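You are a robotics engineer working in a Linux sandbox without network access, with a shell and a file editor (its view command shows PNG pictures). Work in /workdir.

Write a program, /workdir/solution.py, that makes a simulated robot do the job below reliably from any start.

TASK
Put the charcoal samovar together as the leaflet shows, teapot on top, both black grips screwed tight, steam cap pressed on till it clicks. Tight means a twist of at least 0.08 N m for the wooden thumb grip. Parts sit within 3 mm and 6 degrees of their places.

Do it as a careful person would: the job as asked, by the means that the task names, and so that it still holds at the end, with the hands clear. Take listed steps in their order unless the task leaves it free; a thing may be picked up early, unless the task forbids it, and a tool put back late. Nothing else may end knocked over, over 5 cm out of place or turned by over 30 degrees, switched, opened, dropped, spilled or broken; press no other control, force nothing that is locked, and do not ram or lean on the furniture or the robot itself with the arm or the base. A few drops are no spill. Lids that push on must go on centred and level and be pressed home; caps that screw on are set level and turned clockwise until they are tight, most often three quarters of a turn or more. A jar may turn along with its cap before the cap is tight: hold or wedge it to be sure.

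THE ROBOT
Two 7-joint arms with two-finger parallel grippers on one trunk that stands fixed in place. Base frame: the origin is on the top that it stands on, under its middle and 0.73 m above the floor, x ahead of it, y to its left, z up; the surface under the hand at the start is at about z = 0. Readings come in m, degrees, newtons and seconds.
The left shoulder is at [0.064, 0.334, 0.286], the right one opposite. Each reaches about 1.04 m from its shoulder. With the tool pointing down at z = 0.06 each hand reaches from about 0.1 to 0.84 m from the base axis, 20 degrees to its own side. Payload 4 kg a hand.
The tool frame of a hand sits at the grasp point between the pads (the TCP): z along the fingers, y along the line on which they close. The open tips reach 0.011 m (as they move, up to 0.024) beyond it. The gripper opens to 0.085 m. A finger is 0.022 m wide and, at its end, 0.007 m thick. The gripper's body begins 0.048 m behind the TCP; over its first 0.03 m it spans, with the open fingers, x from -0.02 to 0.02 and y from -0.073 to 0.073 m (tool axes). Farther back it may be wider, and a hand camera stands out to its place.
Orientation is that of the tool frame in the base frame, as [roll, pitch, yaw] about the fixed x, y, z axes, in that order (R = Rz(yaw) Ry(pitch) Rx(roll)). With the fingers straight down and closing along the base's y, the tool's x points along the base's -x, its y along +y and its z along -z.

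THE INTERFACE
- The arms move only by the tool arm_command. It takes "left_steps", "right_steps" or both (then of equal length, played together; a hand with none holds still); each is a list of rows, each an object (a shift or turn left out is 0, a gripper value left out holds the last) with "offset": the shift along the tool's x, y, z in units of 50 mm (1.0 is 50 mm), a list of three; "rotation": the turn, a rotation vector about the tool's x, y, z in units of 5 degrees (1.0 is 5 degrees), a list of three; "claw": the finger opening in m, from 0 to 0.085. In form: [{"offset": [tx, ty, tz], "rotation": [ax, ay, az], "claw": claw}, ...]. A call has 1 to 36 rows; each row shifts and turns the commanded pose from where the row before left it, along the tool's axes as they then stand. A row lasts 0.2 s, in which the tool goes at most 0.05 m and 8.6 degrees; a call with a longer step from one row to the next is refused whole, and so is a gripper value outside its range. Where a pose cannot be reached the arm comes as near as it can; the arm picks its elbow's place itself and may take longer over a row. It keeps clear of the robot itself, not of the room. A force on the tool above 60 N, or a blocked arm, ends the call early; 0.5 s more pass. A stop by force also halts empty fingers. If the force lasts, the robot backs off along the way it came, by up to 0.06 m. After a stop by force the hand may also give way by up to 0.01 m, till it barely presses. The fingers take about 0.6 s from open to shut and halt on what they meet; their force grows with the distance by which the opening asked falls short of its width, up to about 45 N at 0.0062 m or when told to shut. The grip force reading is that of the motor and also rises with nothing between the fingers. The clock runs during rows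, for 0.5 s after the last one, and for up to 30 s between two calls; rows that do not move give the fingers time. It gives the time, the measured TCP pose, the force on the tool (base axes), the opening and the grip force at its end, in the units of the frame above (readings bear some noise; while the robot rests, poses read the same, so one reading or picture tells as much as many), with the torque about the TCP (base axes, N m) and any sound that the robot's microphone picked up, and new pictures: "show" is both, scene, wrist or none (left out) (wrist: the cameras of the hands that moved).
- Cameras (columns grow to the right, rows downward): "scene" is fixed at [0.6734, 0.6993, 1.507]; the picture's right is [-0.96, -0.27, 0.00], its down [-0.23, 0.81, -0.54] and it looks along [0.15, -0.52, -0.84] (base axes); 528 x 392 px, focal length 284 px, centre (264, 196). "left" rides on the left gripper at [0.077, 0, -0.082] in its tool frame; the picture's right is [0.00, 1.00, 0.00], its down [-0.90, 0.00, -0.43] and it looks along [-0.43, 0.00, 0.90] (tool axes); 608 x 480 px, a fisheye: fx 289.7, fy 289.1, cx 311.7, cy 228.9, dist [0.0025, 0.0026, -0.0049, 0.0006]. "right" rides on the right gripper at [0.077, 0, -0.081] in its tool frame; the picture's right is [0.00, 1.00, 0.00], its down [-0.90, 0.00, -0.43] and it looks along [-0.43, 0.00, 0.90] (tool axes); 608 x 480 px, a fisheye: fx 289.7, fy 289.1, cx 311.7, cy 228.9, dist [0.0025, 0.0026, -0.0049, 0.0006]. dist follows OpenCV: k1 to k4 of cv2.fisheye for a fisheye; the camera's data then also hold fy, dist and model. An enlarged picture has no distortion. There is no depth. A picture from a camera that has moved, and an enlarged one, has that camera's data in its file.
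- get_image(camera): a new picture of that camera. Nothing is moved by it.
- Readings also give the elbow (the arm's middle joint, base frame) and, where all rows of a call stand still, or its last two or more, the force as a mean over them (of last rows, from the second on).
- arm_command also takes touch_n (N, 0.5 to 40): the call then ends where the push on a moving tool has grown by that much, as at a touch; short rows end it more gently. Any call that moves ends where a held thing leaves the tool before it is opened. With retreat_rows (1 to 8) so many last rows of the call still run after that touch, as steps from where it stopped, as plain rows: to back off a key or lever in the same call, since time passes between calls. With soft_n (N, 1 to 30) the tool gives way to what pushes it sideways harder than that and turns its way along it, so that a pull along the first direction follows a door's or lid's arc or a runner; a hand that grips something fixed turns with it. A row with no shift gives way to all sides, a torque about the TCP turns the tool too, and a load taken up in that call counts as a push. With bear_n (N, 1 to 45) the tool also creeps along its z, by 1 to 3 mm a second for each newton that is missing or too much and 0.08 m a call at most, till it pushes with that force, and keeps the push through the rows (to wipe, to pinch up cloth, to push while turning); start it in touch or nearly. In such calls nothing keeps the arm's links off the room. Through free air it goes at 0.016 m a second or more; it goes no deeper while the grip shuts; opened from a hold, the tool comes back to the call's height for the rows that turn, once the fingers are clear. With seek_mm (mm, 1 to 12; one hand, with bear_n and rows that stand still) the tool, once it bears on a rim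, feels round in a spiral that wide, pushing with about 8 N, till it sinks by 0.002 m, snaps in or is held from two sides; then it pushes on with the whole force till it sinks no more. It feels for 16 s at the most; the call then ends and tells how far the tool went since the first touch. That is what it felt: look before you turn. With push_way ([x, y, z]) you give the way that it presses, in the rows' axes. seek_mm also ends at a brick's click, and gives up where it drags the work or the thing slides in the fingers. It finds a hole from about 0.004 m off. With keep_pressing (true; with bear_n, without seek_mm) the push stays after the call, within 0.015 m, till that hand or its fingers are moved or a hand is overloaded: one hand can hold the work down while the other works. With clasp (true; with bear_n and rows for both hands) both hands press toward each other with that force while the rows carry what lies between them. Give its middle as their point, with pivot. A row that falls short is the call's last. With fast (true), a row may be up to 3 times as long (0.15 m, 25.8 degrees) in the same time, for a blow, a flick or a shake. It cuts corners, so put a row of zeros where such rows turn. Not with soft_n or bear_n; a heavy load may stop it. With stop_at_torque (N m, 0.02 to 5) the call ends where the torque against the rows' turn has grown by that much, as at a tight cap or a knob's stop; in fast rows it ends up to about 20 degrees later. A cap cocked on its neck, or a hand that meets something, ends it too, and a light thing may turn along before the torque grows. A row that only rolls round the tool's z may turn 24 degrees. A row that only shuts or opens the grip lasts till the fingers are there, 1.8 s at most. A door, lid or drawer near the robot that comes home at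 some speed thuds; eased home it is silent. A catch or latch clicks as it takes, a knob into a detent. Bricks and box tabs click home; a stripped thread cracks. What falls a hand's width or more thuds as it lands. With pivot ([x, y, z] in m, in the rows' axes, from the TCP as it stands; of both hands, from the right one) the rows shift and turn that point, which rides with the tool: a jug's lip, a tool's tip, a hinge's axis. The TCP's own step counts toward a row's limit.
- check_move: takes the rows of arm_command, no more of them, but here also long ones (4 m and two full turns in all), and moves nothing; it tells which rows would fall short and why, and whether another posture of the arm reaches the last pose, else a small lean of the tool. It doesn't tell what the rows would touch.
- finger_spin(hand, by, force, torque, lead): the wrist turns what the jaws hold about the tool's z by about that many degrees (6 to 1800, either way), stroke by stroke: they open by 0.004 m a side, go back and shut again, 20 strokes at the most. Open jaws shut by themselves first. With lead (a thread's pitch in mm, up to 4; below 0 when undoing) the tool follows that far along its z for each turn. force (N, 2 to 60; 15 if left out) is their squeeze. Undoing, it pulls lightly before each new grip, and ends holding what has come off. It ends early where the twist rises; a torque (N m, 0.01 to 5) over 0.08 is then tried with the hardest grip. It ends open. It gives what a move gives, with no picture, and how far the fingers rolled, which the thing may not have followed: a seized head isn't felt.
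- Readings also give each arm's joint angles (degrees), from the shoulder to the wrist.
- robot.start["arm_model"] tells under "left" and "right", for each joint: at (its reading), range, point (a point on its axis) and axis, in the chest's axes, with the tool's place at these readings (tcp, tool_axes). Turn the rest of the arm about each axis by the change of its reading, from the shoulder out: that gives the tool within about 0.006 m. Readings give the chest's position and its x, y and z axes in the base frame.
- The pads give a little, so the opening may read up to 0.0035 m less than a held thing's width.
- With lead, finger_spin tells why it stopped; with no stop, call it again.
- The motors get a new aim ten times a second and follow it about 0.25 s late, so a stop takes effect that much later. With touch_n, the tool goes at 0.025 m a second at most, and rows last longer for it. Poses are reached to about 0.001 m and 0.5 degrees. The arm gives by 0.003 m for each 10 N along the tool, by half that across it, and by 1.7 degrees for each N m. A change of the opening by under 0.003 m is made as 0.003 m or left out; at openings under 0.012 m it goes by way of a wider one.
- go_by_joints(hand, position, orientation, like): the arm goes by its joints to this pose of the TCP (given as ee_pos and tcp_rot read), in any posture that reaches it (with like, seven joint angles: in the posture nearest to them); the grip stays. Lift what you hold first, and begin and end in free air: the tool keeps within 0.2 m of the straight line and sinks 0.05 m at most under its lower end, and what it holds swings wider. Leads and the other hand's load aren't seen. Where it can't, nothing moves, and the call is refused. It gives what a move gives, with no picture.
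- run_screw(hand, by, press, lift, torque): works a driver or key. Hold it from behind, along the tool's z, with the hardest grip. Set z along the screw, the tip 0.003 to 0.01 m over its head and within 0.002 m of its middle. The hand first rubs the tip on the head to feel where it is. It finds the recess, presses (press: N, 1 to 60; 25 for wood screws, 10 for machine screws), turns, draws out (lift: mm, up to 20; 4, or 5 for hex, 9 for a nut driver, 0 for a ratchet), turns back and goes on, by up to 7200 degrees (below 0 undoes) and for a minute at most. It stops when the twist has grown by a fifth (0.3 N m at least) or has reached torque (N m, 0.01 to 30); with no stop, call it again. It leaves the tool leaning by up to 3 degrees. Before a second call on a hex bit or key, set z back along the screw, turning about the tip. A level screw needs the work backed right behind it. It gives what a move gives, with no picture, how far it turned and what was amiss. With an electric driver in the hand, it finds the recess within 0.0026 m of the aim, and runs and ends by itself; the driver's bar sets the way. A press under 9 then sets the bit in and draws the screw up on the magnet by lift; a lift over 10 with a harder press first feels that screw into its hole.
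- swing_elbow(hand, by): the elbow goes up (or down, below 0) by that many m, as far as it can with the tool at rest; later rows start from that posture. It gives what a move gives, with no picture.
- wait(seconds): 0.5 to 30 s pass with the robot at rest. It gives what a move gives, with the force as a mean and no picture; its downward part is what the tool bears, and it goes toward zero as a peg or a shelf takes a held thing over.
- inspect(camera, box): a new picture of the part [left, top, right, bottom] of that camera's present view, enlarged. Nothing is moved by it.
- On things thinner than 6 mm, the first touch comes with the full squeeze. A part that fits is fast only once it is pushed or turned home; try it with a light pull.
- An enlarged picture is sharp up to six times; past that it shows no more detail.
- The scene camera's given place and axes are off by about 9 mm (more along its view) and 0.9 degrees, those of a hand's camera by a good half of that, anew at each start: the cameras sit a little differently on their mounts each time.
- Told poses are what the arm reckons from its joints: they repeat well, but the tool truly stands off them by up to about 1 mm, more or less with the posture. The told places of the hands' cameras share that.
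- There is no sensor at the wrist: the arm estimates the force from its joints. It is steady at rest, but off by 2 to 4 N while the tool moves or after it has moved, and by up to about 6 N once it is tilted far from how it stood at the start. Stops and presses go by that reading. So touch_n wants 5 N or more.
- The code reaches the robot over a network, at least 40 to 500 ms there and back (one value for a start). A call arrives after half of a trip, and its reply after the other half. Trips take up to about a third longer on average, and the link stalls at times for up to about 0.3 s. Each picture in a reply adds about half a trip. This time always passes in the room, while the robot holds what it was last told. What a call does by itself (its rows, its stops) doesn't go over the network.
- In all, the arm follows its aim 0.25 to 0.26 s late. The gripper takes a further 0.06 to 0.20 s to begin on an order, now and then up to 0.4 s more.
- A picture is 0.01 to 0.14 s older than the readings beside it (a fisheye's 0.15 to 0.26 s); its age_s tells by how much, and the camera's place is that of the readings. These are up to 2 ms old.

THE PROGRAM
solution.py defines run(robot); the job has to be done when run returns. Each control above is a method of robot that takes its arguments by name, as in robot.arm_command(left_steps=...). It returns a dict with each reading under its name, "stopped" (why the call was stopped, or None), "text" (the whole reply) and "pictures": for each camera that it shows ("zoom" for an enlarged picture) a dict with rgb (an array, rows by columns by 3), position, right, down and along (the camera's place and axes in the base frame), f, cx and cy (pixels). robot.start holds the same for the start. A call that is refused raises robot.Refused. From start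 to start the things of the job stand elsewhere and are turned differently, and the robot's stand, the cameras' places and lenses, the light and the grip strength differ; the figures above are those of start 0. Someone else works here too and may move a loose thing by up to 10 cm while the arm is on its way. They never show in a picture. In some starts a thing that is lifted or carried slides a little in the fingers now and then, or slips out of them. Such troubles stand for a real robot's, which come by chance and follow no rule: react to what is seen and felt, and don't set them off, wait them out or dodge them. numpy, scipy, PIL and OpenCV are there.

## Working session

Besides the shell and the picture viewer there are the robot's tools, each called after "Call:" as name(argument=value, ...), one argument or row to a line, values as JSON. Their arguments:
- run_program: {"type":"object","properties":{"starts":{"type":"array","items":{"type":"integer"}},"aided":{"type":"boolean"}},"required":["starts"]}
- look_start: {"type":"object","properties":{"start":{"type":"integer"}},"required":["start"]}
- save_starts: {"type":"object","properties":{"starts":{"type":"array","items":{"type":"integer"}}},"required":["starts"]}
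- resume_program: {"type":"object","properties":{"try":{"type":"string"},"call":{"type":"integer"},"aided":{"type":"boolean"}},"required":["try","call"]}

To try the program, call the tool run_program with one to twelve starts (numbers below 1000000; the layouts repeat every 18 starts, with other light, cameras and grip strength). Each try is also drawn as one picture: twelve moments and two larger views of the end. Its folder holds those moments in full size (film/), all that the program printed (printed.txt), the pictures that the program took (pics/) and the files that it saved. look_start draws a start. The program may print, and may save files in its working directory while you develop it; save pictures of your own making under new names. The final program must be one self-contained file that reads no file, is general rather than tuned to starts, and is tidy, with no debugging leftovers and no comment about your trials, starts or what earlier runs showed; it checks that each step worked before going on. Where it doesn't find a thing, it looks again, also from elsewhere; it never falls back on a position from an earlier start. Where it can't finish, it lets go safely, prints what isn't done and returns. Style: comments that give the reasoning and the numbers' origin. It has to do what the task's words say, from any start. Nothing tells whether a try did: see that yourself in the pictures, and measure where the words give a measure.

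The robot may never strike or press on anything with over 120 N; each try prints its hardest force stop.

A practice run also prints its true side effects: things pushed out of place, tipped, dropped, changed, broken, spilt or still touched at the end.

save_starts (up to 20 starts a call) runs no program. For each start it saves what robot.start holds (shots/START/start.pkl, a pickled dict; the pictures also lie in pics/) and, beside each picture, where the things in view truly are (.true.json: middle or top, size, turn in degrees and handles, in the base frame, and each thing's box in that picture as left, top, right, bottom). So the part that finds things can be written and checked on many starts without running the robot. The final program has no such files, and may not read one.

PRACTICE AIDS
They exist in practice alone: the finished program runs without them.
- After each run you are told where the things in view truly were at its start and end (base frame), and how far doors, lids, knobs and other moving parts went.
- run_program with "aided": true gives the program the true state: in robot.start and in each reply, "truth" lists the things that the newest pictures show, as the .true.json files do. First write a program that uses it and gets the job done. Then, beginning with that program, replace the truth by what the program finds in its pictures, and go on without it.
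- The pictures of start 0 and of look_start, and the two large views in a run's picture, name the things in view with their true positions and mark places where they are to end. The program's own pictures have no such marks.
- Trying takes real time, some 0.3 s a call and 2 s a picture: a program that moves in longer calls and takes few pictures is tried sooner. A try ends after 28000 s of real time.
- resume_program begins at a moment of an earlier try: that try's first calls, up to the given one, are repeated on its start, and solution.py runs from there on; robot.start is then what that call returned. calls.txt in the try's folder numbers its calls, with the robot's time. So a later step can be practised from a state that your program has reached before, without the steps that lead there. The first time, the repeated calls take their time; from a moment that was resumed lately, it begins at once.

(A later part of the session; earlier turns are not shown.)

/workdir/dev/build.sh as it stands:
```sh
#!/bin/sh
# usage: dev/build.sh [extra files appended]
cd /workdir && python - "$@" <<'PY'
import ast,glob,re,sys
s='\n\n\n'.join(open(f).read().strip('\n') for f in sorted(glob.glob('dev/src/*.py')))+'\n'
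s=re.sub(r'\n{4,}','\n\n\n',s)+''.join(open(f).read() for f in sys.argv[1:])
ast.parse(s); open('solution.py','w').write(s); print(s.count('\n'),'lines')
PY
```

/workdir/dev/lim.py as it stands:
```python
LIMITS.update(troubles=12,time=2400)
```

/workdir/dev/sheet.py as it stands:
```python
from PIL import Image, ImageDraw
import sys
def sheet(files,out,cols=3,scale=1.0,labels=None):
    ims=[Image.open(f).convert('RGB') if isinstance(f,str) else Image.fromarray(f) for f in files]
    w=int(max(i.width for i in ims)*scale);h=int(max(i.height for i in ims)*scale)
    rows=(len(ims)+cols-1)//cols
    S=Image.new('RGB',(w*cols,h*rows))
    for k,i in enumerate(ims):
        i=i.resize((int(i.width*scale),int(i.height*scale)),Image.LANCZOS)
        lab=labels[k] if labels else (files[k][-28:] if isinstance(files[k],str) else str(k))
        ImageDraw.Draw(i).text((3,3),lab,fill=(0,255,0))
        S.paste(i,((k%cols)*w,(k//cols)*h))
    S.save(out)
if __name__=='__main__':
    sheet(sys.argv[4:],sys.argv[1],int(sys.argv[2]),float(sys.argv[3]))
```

```bash
cd /workdir; tail -95 runs/057_start760/calls.txt | awk '{printf "%s:%s:%s  ", $1,$2,$4} END{print ""}'; ls runs/057_start760/pics | grep png | tail -40 | tr '\n' ' '; cat dev/src/35_hand.py
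```

```text
364:814.3:check_move  365:816.7:arm_command  366:816.9:inspect  367:818.5:check_move  368:821.5:arm_command  369:823.4:arm_command  370:823.7:inspect  371:826.0:arm_command  372:830.2:arm_command  373:832.1:arm_command  374:834.6:arm_command  375:834.9:inspect  376:837.8:check_move  377:841.1:arm_command  378:841.4:inspect  379:841.7:get_image  380:842.4:inspect  381:843.7:check_move  382:845.9:arm_command  383:846.2:inspect  384:851.9:arm_command  385:853.4:arm_command  386:855.5:arm_command  387:856.6:arm_command  388:856.9:inspect  389:857.6:check_move  390:859.7:arm_command  391:860.0:inspect  392:861.0:check_move  393:864.4:arm_command  394:864.8:check_move  395:872.1:arm_command  396:873.5:swing_elbow  397:875.4:arm_command  398:876.9:swing_elbow  399:877.1:inspect  400:880.4:arm_command  401:884.6:arm_command  402:885.7:arm_command  403:888.1:arm_command  404:888.3:inspect  405:888.7:get_image  406:889.4:check_move  407:891.6:arm_command  408:893.6:arm_command  409:894.9:arm_command  410:897.1:arm_command  411:898.7:arm_command  412:899.2:check_move  413:902.4:arm_command  414:902.6:inspect  415:903.6:check_move  416:906.4:arm_command  417:906.6:get_image  418:907.3:inspect  419:911.5:check_move  420:914.0:arm_command  421:914.3:inspect  422:917.0:check_move  423:919.1:arm_command  424:919.4:inspect  425:921.9:check_move  426:924.1:arm_command  427:924.4:inspect  428:927.1:check_move  429:929.3:arm_command  430:929.6:inspect  431:932.7:check_move  432:934.7:arm_command  433:934.9:inspect  434:937.5:check_move  435:939.3:arm_command  436:939.5:inspect  437:943.3:check_move  438:946.0:arm_command  439:946.4:inspect  440:949.1:check_move  441:951.1:arm_command  442:951.3:inspect  443:955.3:check_move  444:957.0:arm_command  445:957.3:inspect  446:960.4:check_move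  447:962.3:arm_command  448:962.6:inspect  449:966.5:check_move  450:968.5:arm_command  451:968.8:inspect  452:971.9:check_move  453:974.0:arm_command  454:974.2:inspect  455:977.1:check_move  456:981.4:arm_command  457:982.0:check_move  458:983.8:arm_command  
375_zoom.png 378_zoom.png 381_zoom.png 385_zoom.png 388_zoom.png 391_zoom.png 394_zoom.png 399_zoom.png 402_zoom.png 403_right.png 404_zoom.png 407_zoom.png 413_zoom.png 416_zoom.png 420_zoom.png 425_zoom.png 428_zoom.png 429_right.png 430_zoom.png 433_zoom.png 439_zoom.png 442_zoom.png 450_zoom.png 455_zoom.png 456_left.png 466_zoom.png 469_left.png 470_zoom.png 473_zoom.png 476_zoom.png 479_zoom.png 482_zoom.png 485_zoom.png 488_zoom.png 492_zoom.png 495_zoom.png 498_zoom.png 501_zoom.png 504_zoom.png 507_zoom.png 

# ---------------------------------------------------------------- the hand's outline (tool axes)

OPEN = 0.085
DOWN = turn(Y * np.pi)
# A hand camera's nominal pose in the tool's axes.
MOUNT = frame(np.column_stack([Y, unit([-0.9028, 0, -0.43]), unit([-0.43, 0, 0.9028])]), (0.0769, 0, -0.0818))
PAD_HALF = 11 * MM


def tip_reach(opening):
    """How far the finger tips stand beyond the TCP: the pads swing on 57 mm links, from 11 mm (open) to 24 mm."""
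    return np.sqrt(0.05715 ** 2 - (opening / 2 - 0.0049) ** 2) - 0.0326


def hand_bars(opening):
    """The hand as bars, in mm: the two ends (y, z) of the middle line, half the width, and the span in x."""
    face, tip = opening / 2 / MM, tip_reach(opening) / MM
    joint, elbow = (face + 8, tip - 45), (face + 26, tip - 50)
    finger = [((face + 3.3, tip), (face + 3.3, tip - 37.5), 3.3, -11, 11),
              ((face + 10, tip - 6), (face + 10, tip - 42), 3.5, -7.5, 7.5),
              ((face + 7, tip - 38), (12.7, -80), 7, -19, 19),
              (joint, (face + 32, tip - 50), 7, -13.5, 13.5),
              (elbow, (63, -108 + 1.4 * tip), 7, -14, 14)]
    mirrored = [((-a[0], a[1]), (-b[0], b[1]), *rest) for a, b, *rest in finger]
    return finger + mirrored + [((0, -46), (0, -78), 27, -17, 17), ((0, -78), (0, -140), 40, -36, 36)]


# The wrist, the camera, and the block on the other side.
UNSEEN_BARS = [((0, -140), (0, -300), 43, -43, 43), ((0, -72), (0, -126), 20, 36, 90),
               ((0, -78), (0, -140), 16, -52, -36)]


def bar_points(bar, gap):
    """Points on a bar's surface, at most gap (mm) apart."""
    a, b, half, x0, x1 = np.array(bar[0], float), np.array(bar[1], float), *bar[2:]
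    counts = [int(size / gap) + 2 for size in (np.linalg.norm(b - a), 2 * half, x1 - x0)]
    grid = np.stack(np.meshgrid(*[np.linspace(0, 1, n) for n in counts]), -1).reshape(-1, 3)
    s, t, u = grid[((grid == 0) | (grid == 1)).any(1)].T
    flat = a + s[:, None] * (b - a) + (2 * t[:, None] - 1) * half * (unit(b - a) @ [[0, 1], [-1, 0]])
    return np.column_stack([x0 + u * (x1 - x0), flat]) * MM


@functools.lru_cache(64)
def hand_points(opening, gap):
    """Points on the hand's surface: gap (mm) apart on the fingers, twice that on the bulkier pieces behind them."""
    return np.concatenate([bar_points(bar, gap if bar[2] < 10 else 2 * gap)
                           for bar in hand_bars(opening) + UNSEEN_BARS])


def tip_points(opening):
    """Points on the pads' ends, where a grasp is tightest; the inner ones keep 1.5 mm off what is pinched."""
    across = np.linspace(-PAD_HALF, PAD_HALF, 9)
    return np.array([(x, side * (opening / 2 + depth * MM), tip_reach(opening))
                     for side in (-1, 1) for depth, xs in ((1.5, across), (6.6, across[::8])) for x in xs])
```

View /workdir/runs/057_start760/film.png

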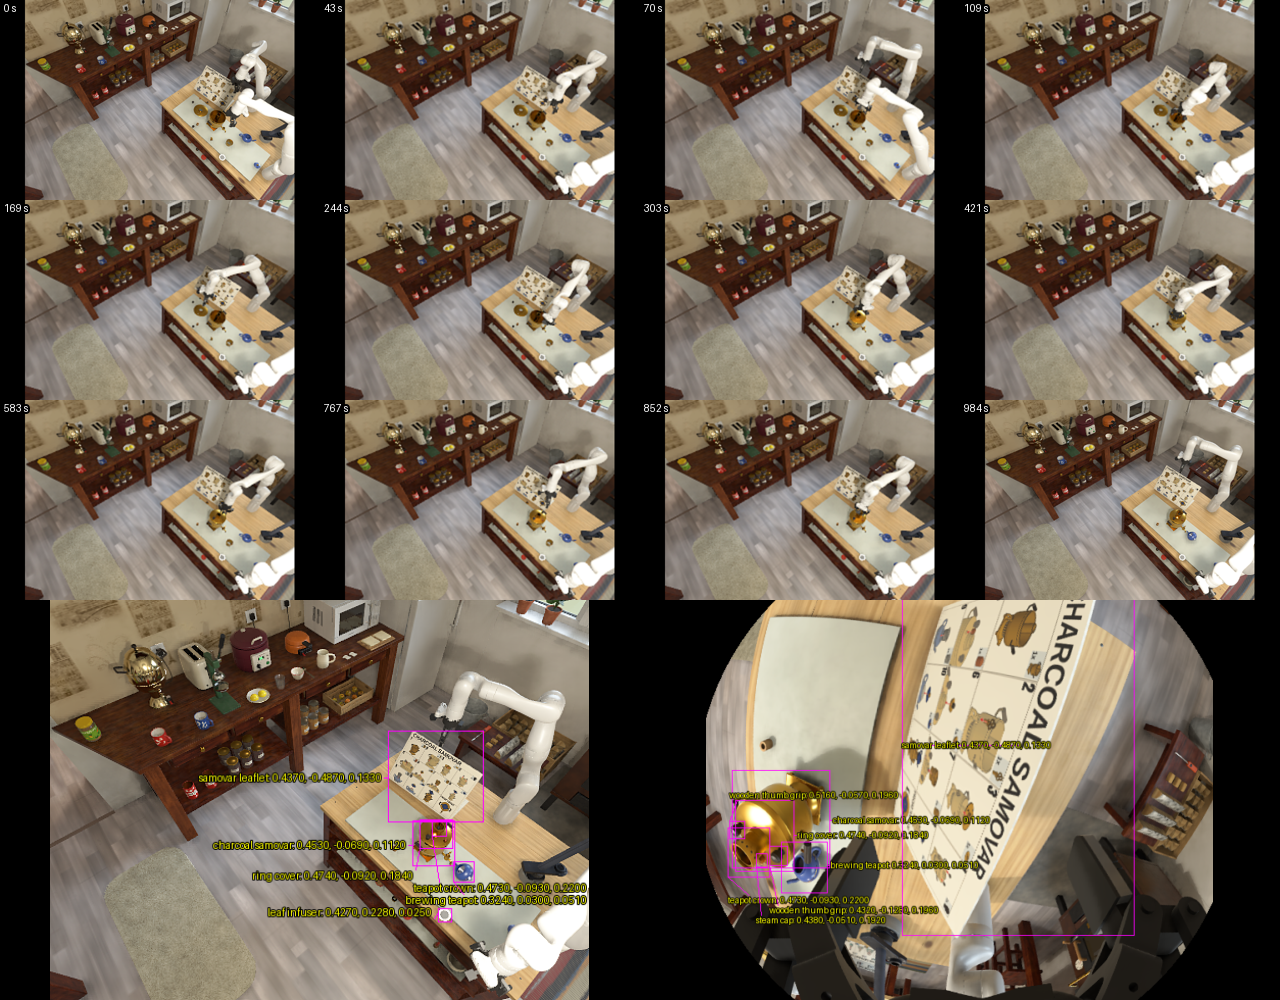

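```bash
cd /workdir/runs/057_start760/pics; python ../../../dev/sheet.py /tmp/a.png 3 0.8 450_zoom.png 455_zoom.png 456_left.png 466_zoom.png 469_left.png 470_zoom.png
```

```text
(no output)
```

View /tmp/a.png

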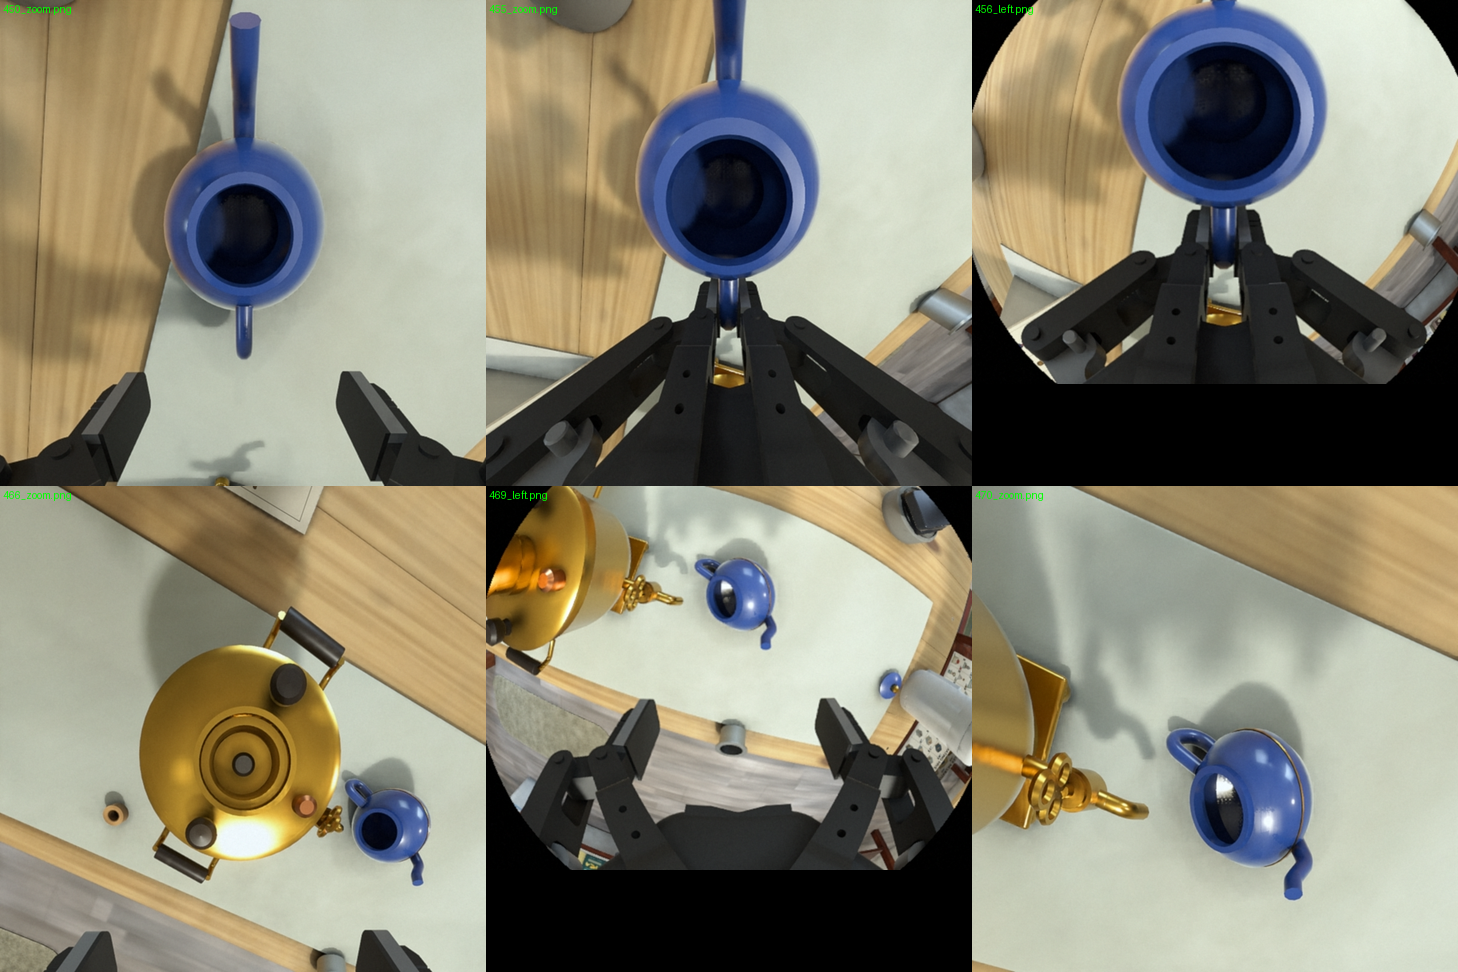

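```bash
cd /workdir
cp -r dev/src dev/src_bak057; echo "LIMITS.update(until='tap key')" > dev/e38.py; dev/build.sh dev/truthscene.py dev/hooks.py dev/lim.py dev/e38.py; cat dev/src/10_math.py | sed -n 1,132p; cat dev/t28.py
```

```text
2328 lines
"""Puts a charcoal samovar together as its leaflet shows.

Every thing on the table is modelled by its turned profiles, and is found by fitting the model's edges to the pictures
of the hand cameras. A part is measured where it lies, in the fingers and on its seat. One that cannot be taken straight
to its seat is first set down more nearly upright. After any trouble the hands are freed, the scene is looked at again,
and the work goes on with the first part of the leaflet that is not done.
"""

import contextlib
import functools
import itertools
from collections import namedtuple

import cv2
import numpy as np
from scipy.optimize import least_squares
from scipy.spatial.transform import Rotation

MM = 0.001
DEG = np.pi / 180
X, Y, Z = np.eye(3)


class Trouble(Exception):
    """A step did not go as planned; another look and another attempt may mend it."""


class Stuck(Exception):
    """All that might have mended it has been tried."""


# ---------------------------------------------------------------- rigid motions (4 x 4 matrices, metres, radians)

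def unit(v):
    v = np.asarray(v, float)
    return v / (np.linalg.norm(v, axis=-1, keepdims=True) + 1e-12)


def frame(rotation=np.eye(3), position=(0, 0, 0)):
    """A pose, or a stack of poses if either argument is a stack."""
    pose = np.zeros(np.broadcast_shapes(np.shape(rotation)[:-2], np.shape(position)[:-1]) + (4, 4))
    pose[..., :3, :3], pose[..., :3, 3], pose[..., 3, 3] = rotation, position, 1
    return pose


def shift(v):
    return frame(position=v)


def turn(vector):
    return frame(Rotation.from_rotvec(vector).as_matrix())


def raised(pose, height):
    return shift(np.multiply.outer(height, Z)) @ pose


def inverse(pose):
    return np.linalg.inv(pose)


def carry(pose, points):
    """Points as moved by a pose, or by each of a stack of poses."""
    if pose.ndim > 2:
        return np.asarray(points) @ pose[..., :3, :3].swapaxes(-1, -2) + pose[..., None, :3, 3]
    return np.asarray(points) @ pose[:3, :3].T + pose[:3, 3]


def nudge(x):
    """The small motion with shift x[:3] and rotation vector x[3:6]."""
    return frame(cv2.Rodrigues(np.asarray(x[3:6], float))[0], x[:3])


def rotation_vector(pose):
    return Rotation.from_matrix(pose[..., :3, :3]).as_rotvec()


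def swing(a, b):
    """The smallest turn that takes direction a to direction b."""
    axis = np.cross(a, b)
    if np.linalg.norm(axis) < 1e-9:
        axis = np.cross(a, X if abs(a[0]) < 0.9 else Y)
    return turn(unit(axis) * angle_between(a, b))


def angle_between(a, b):
    return np.arccos(np.clip((unit(a) * unit(b)).sum(-1), -1, 1))


def heading(v):
    return np.arctan2(v[..., 1], v[..., 0])


def level(angle):
    return np.stack([np.cos(angle), np.sin(angle), np.zeros_like(angle)], -1)


def wrap(angle):
    return (angle + np.pi) % (2 * np.pi) - np.pi


def standing(position, yaw=0.0):
    return shift(position) @ turn(np.multiply.outer(yaw, Z))


def spins(count):
    """Turns about z that divide the full circle evenly."""
    return standing((0, 0, 0), np.arange(count) * 2 * np.pi / count)


def is_flat(pose):
    return abs(pose[2, 2]) > np.cos(0.1 * DEG)


def alike(a, b, distance, angle):
    return np.linalg.norm(a[:3, 3] - b[:3, 3]) < distance and np.linalg.norm(rotation_vector(inverse(a) @ b)) < angle


def nearest(poses, pose):
    return poses[np.abs(poses - pose).sum((1, 2)).argmin()]


def upright(pose, height):
    """The pose stood straight, with its origin at that height."""
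    return standing((*pose[:2, 3], height), heading(pose[:3, 0]))


def apart(a, b):
    """The distance of two places as seen from above."""
    return np.linalg.norm((np.asarray(a) - b)[..., :2], axis=-1)


# Monte Carlo of the planner chain for parts that lie anyhow
exec(open('dev/dv.py').read())
class R: pass
def rests(p):
    c=p.shape.cloud-p.shape.middle
    if p.name=='tap key': return [turn(X*a*DEG) for a in (100.5,-100.5)]
    a=np.arange(10,181); h=np.array([-carry(turn(Y*t*DEG),c)[:,2].min() for t in a]); h=np.r_[h,h[-2]]
    return [turn(Y*a[i]*DEG) for i in range(1,len(a)) if h[i]<h[i-1] and h[i]<=h[i+1] and h[i]<=h[max(0,i-8):i+9].min()]
rng=np.random.default_rng(int(sys.argv[1])); names=sys.argv[3:]
for it in range(int(sys.argv[2])):
    n=int(rng.choice([0,1,2,3,4,5,6,7,8,9,10,11,12,13,15,16,17]))
    r=R(); r.start=pickle.load(open('shots/%d/start.pkl'%n,'rb'))
    S=Job(r); seed(S,truth(n))
    for a in S.arms: a.pose=a.home
    if S.leaflet.pose is None: S.leaflet.pose=dict(pickle.load(open(sorted(glob.glob('runs/01[67]_start%d/*spot.pkl'%n))[0],'rb'))['things'])['leaflet']
    odd=pickle.load(open('viz/odd.pkl','rb')).get(n,{})
    S.peg.pose=odd['peg'][0] if 'peg' in odd else standing((*S.key.pose[:2,3],BOARD_TOP)) if S.key.pose is not None else None
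    for p in S.parts:
        if p.pose is not None and not p.large and (not names or any(k in p.name for k in names)) and p.name[:5]!='right':
            R_=rests(p); w=R_[rng.integers(len(R_))] if p.name=='tap key' or rng.random()<.5 else np.eye(4)
            while 1:
                pos=S.body.pose[:3,3]*(1,1,0)+rng.uniform(.06,.135)*level(rng.uniform(0,7)); P=standing(pos,rng.uniform(0,7))@w@shift(-p.shape.middle)
                P=raised(P,-S.height(carry(P,p.shape.cloud)))
                if S.gap(carry(P,p.shape.cloud),S.things(p))>1*MM and .15<pos[0]<.72: break
            p.pose=P; s='%2d %-14s tilt %3.0f b%4.0f a%4.0f d%3.0f:'%(n,p.name[-14:],angle_between(P[:3,2],Z)/DEG,heading(carry(inverse(S.body.pose),pos))/DEG,heading(pos-S.body.pose[:3,3])/DEG,apart(pos,S.body.pose[:3,3])*1e3); t0=time.time()
            for k in range(7):
                pl=S.plan(p)
                if not pl:
                    t1=time.time(); W=S.slanted_ways(p); s+=' DRAW(%d ways %.0fs)'%(len(W),time.time()-t1)
                    for a,T,w in W[:6]:
                        out=T@shift(-REACH_IN*Z)
                        if next(S.route(a,out),None) is not None: break
                    else: s+=' NO WAY'; break
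                    a.pose=out; a.load=p; a.held=inverse(T)@p.pose; a.opening=w
                    tg=Target(S.free_places(p)@shift(-p.middle*(1,1,0)-S.ground(p.middle)*Z)@p.pose,False,30*MM,1.5*MM,MOST_LEAN,SPARE,False)
                    try: G=S.tool_for(a,tg)
                    except Trouble: s+=' NO REST'; a.load=None; a.pose=a.home; a.opening=OPEN; break
                    s+=' %s%.0f w%.0f%s'%(a.side[0],lean_of(T)/DEG,w*1e3,'' if next(S.route(a,raised(G,45*MM)),None) is not None else ' NO ROUTE')
                    p.pose=raised(G@a.held,-1.5*MM); a.load=None; a.pose=a.home; a.opening=OPEN; continue
                a=pl.arm; T=p.pose@pl.grasp
                a.pose=raised(T,HOVER); a.load=p; a.opening=pl.width
                a.held=shift(rng.normal(0,.6*MM,3)*(1,.3,1))@inverse(pl.grasp)
                try: G=S.tool_for(a,pl.target)
                except Trouble: s+=' (held?)'; a.held=inverse(pl.grasp); G=S.tool_for(a,pl.target)
                s+=' %s%.0f>%.0f w%.0f c%.1f'%(a.side[0],lean_of(T)/DEG,lean_of(G)/DEG,pl.width*1e3,pl.cost)
                a.load=None; a.pose=a.home; a.opening=OPEN
                if pl.target.is_seat: s+=' SEAT'; break
                P=G@a.held; tl=angle_between(P[:3,2],Z)
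                if p.name=='teapot cover' and tl<85*DEG: tl=0
                if p.name!='tap key' and tl>20*DEG:
                    t=min((angle_between(w[:3,2],Z) for w in R_),key=lambda t:abs(t-tl)); m=carry(P,p.shape.middle)
                    if t<179*DEG: P=shift(m)@turn(unit(np.cross(Z,P[:3,2]))*(t-tl))@shift(-m)@P
                elif tl<=20*DEG: P=upright(P,0)
                p.pose=raised(P,-S.height(carry(P,p.shape.cloud))); s+='[%.0f]'%(angle_between(p.pose[:3,2],Z)/DEG)
            else: s+=' LOOP'
            print(s,'%.0fs'%(time.time()-t0),flush=True)
        p.pose=p.seats()[0]; p.mounted=True
```

Call:
run_program(
  starts=[760],
  aided=true,
)

```text
start 760: the program ran to its end; ended at 195 s after 112 calls; force stops 0; side effects: none; picture: runs/058_start760/film.png
truly, at the start (base frame, m): charcoal samovar middle [0.453, -0.07, 0.112], turned -139.0 degrees; tap key middle [0.512, 0.072, 0.042], turned 117.0 degrees; ring cover middle [0.592, -0.248, 0.025], turned 56.0 degrees; chimney damper middle [0.518, -0.356, 0.019], turned 28.0 degrees; teapot crown middle [0.353, 0.093, 0.035], turned 92.0 degrees; brewing teapot middle [0.188, 0.034, 0.045], turned 156.0 degrees; leaf infuser middle [0.426, 0.227, 0.025], turned 77.0 degrees; teapot cover middle [0.138, 0.268, 0.027], turned -132.0 degrees; wooden thumb grip middle [0.672, -0.342, 0.025], turned 87.0 degrees; wooden thumb grip middle [0.674, -0.05, 0.025], turned -107.0 degrees; steam cap middle [0.594, -0.404, 0.021], turned -132.0 degrees; samovar leaflet middle [0.437, -0.487, 0.133], turned 139.0 degrees; samovar board middle [0.439, -0.036, 0.018], turned 136.0 degrees
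truly, at the end (base frame, m): charcoal samovar middle [0.453, -0.07, 0.112], turned -139.0 degrees; tap key middle [0.512, 0.072, 0.042], turned 117.0 degrees; ring cover middle [0.592, -0.248, 0.025], turned 56.0 degrees; chimney damper middle [0.518, -0.356, 0.019], turned 28.0 degrees; teapot crown middle [0.353, 0.093, 0.035], turned 92.0 degrees; brewing teapot middle [0.188, 0.034, 0.045], turned 156.0 degrees; leaf infuser middle [0.426, 0.227, 0.025], turned 77.0 degrees; teapot cover middle [0.138, 0.268, 0.027], turned -132.0 degrees; wooden thumb grip middle [0.672, -0.342, 0.025], turned 87.0 degrees; wooden thumb grip middle [0.674, -0.05, 0.025], turned -107.0 degrees; steam cap middle [0.594, -0.404, 0.021], turned -132.0 degrees; samovar leaflet middle [0.437, -0.487, 0.133], turned 139.0 degrees; samovar board middle [0.439, -0.036, 0.018], turned 136.0 degrees
['  t194 040_spot FOUND ney damper 0.71 513', 'END t194 cpu 62']
```

```bash
cd /workdir && wc -l dev/src/*.py && ls runs | tail -20
```

```text
   132 dev/src/10_math.py
   139 dev/src/20_shape.py
   130 dev/src/30_parts.py
    56 dev/src/35_hand.py
   146 dev/src/40_fit.py
    70 dev/src/45_search.py
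    73 dev/src/47_rough.py
   177 dev/src/50_arm.py
   184 dev/src/60_scene.py
   133 dev/src/65_eyes.py
   229 dev/src/67_find.py
   218 dev/src/70_plan.py
   181 dev/src/80_handle.py
   274 dev/src/90_job.py
  2142 total
054_start732
054_start733
054_start735
054_start736
054_start737
055_start732
056_start732
057_start738
057_start739
057_start741
057_start742
057_start747
057_start748
057_start749
057_start756
057_start757
057_start759
057_start760
057_start765
058_start760
```

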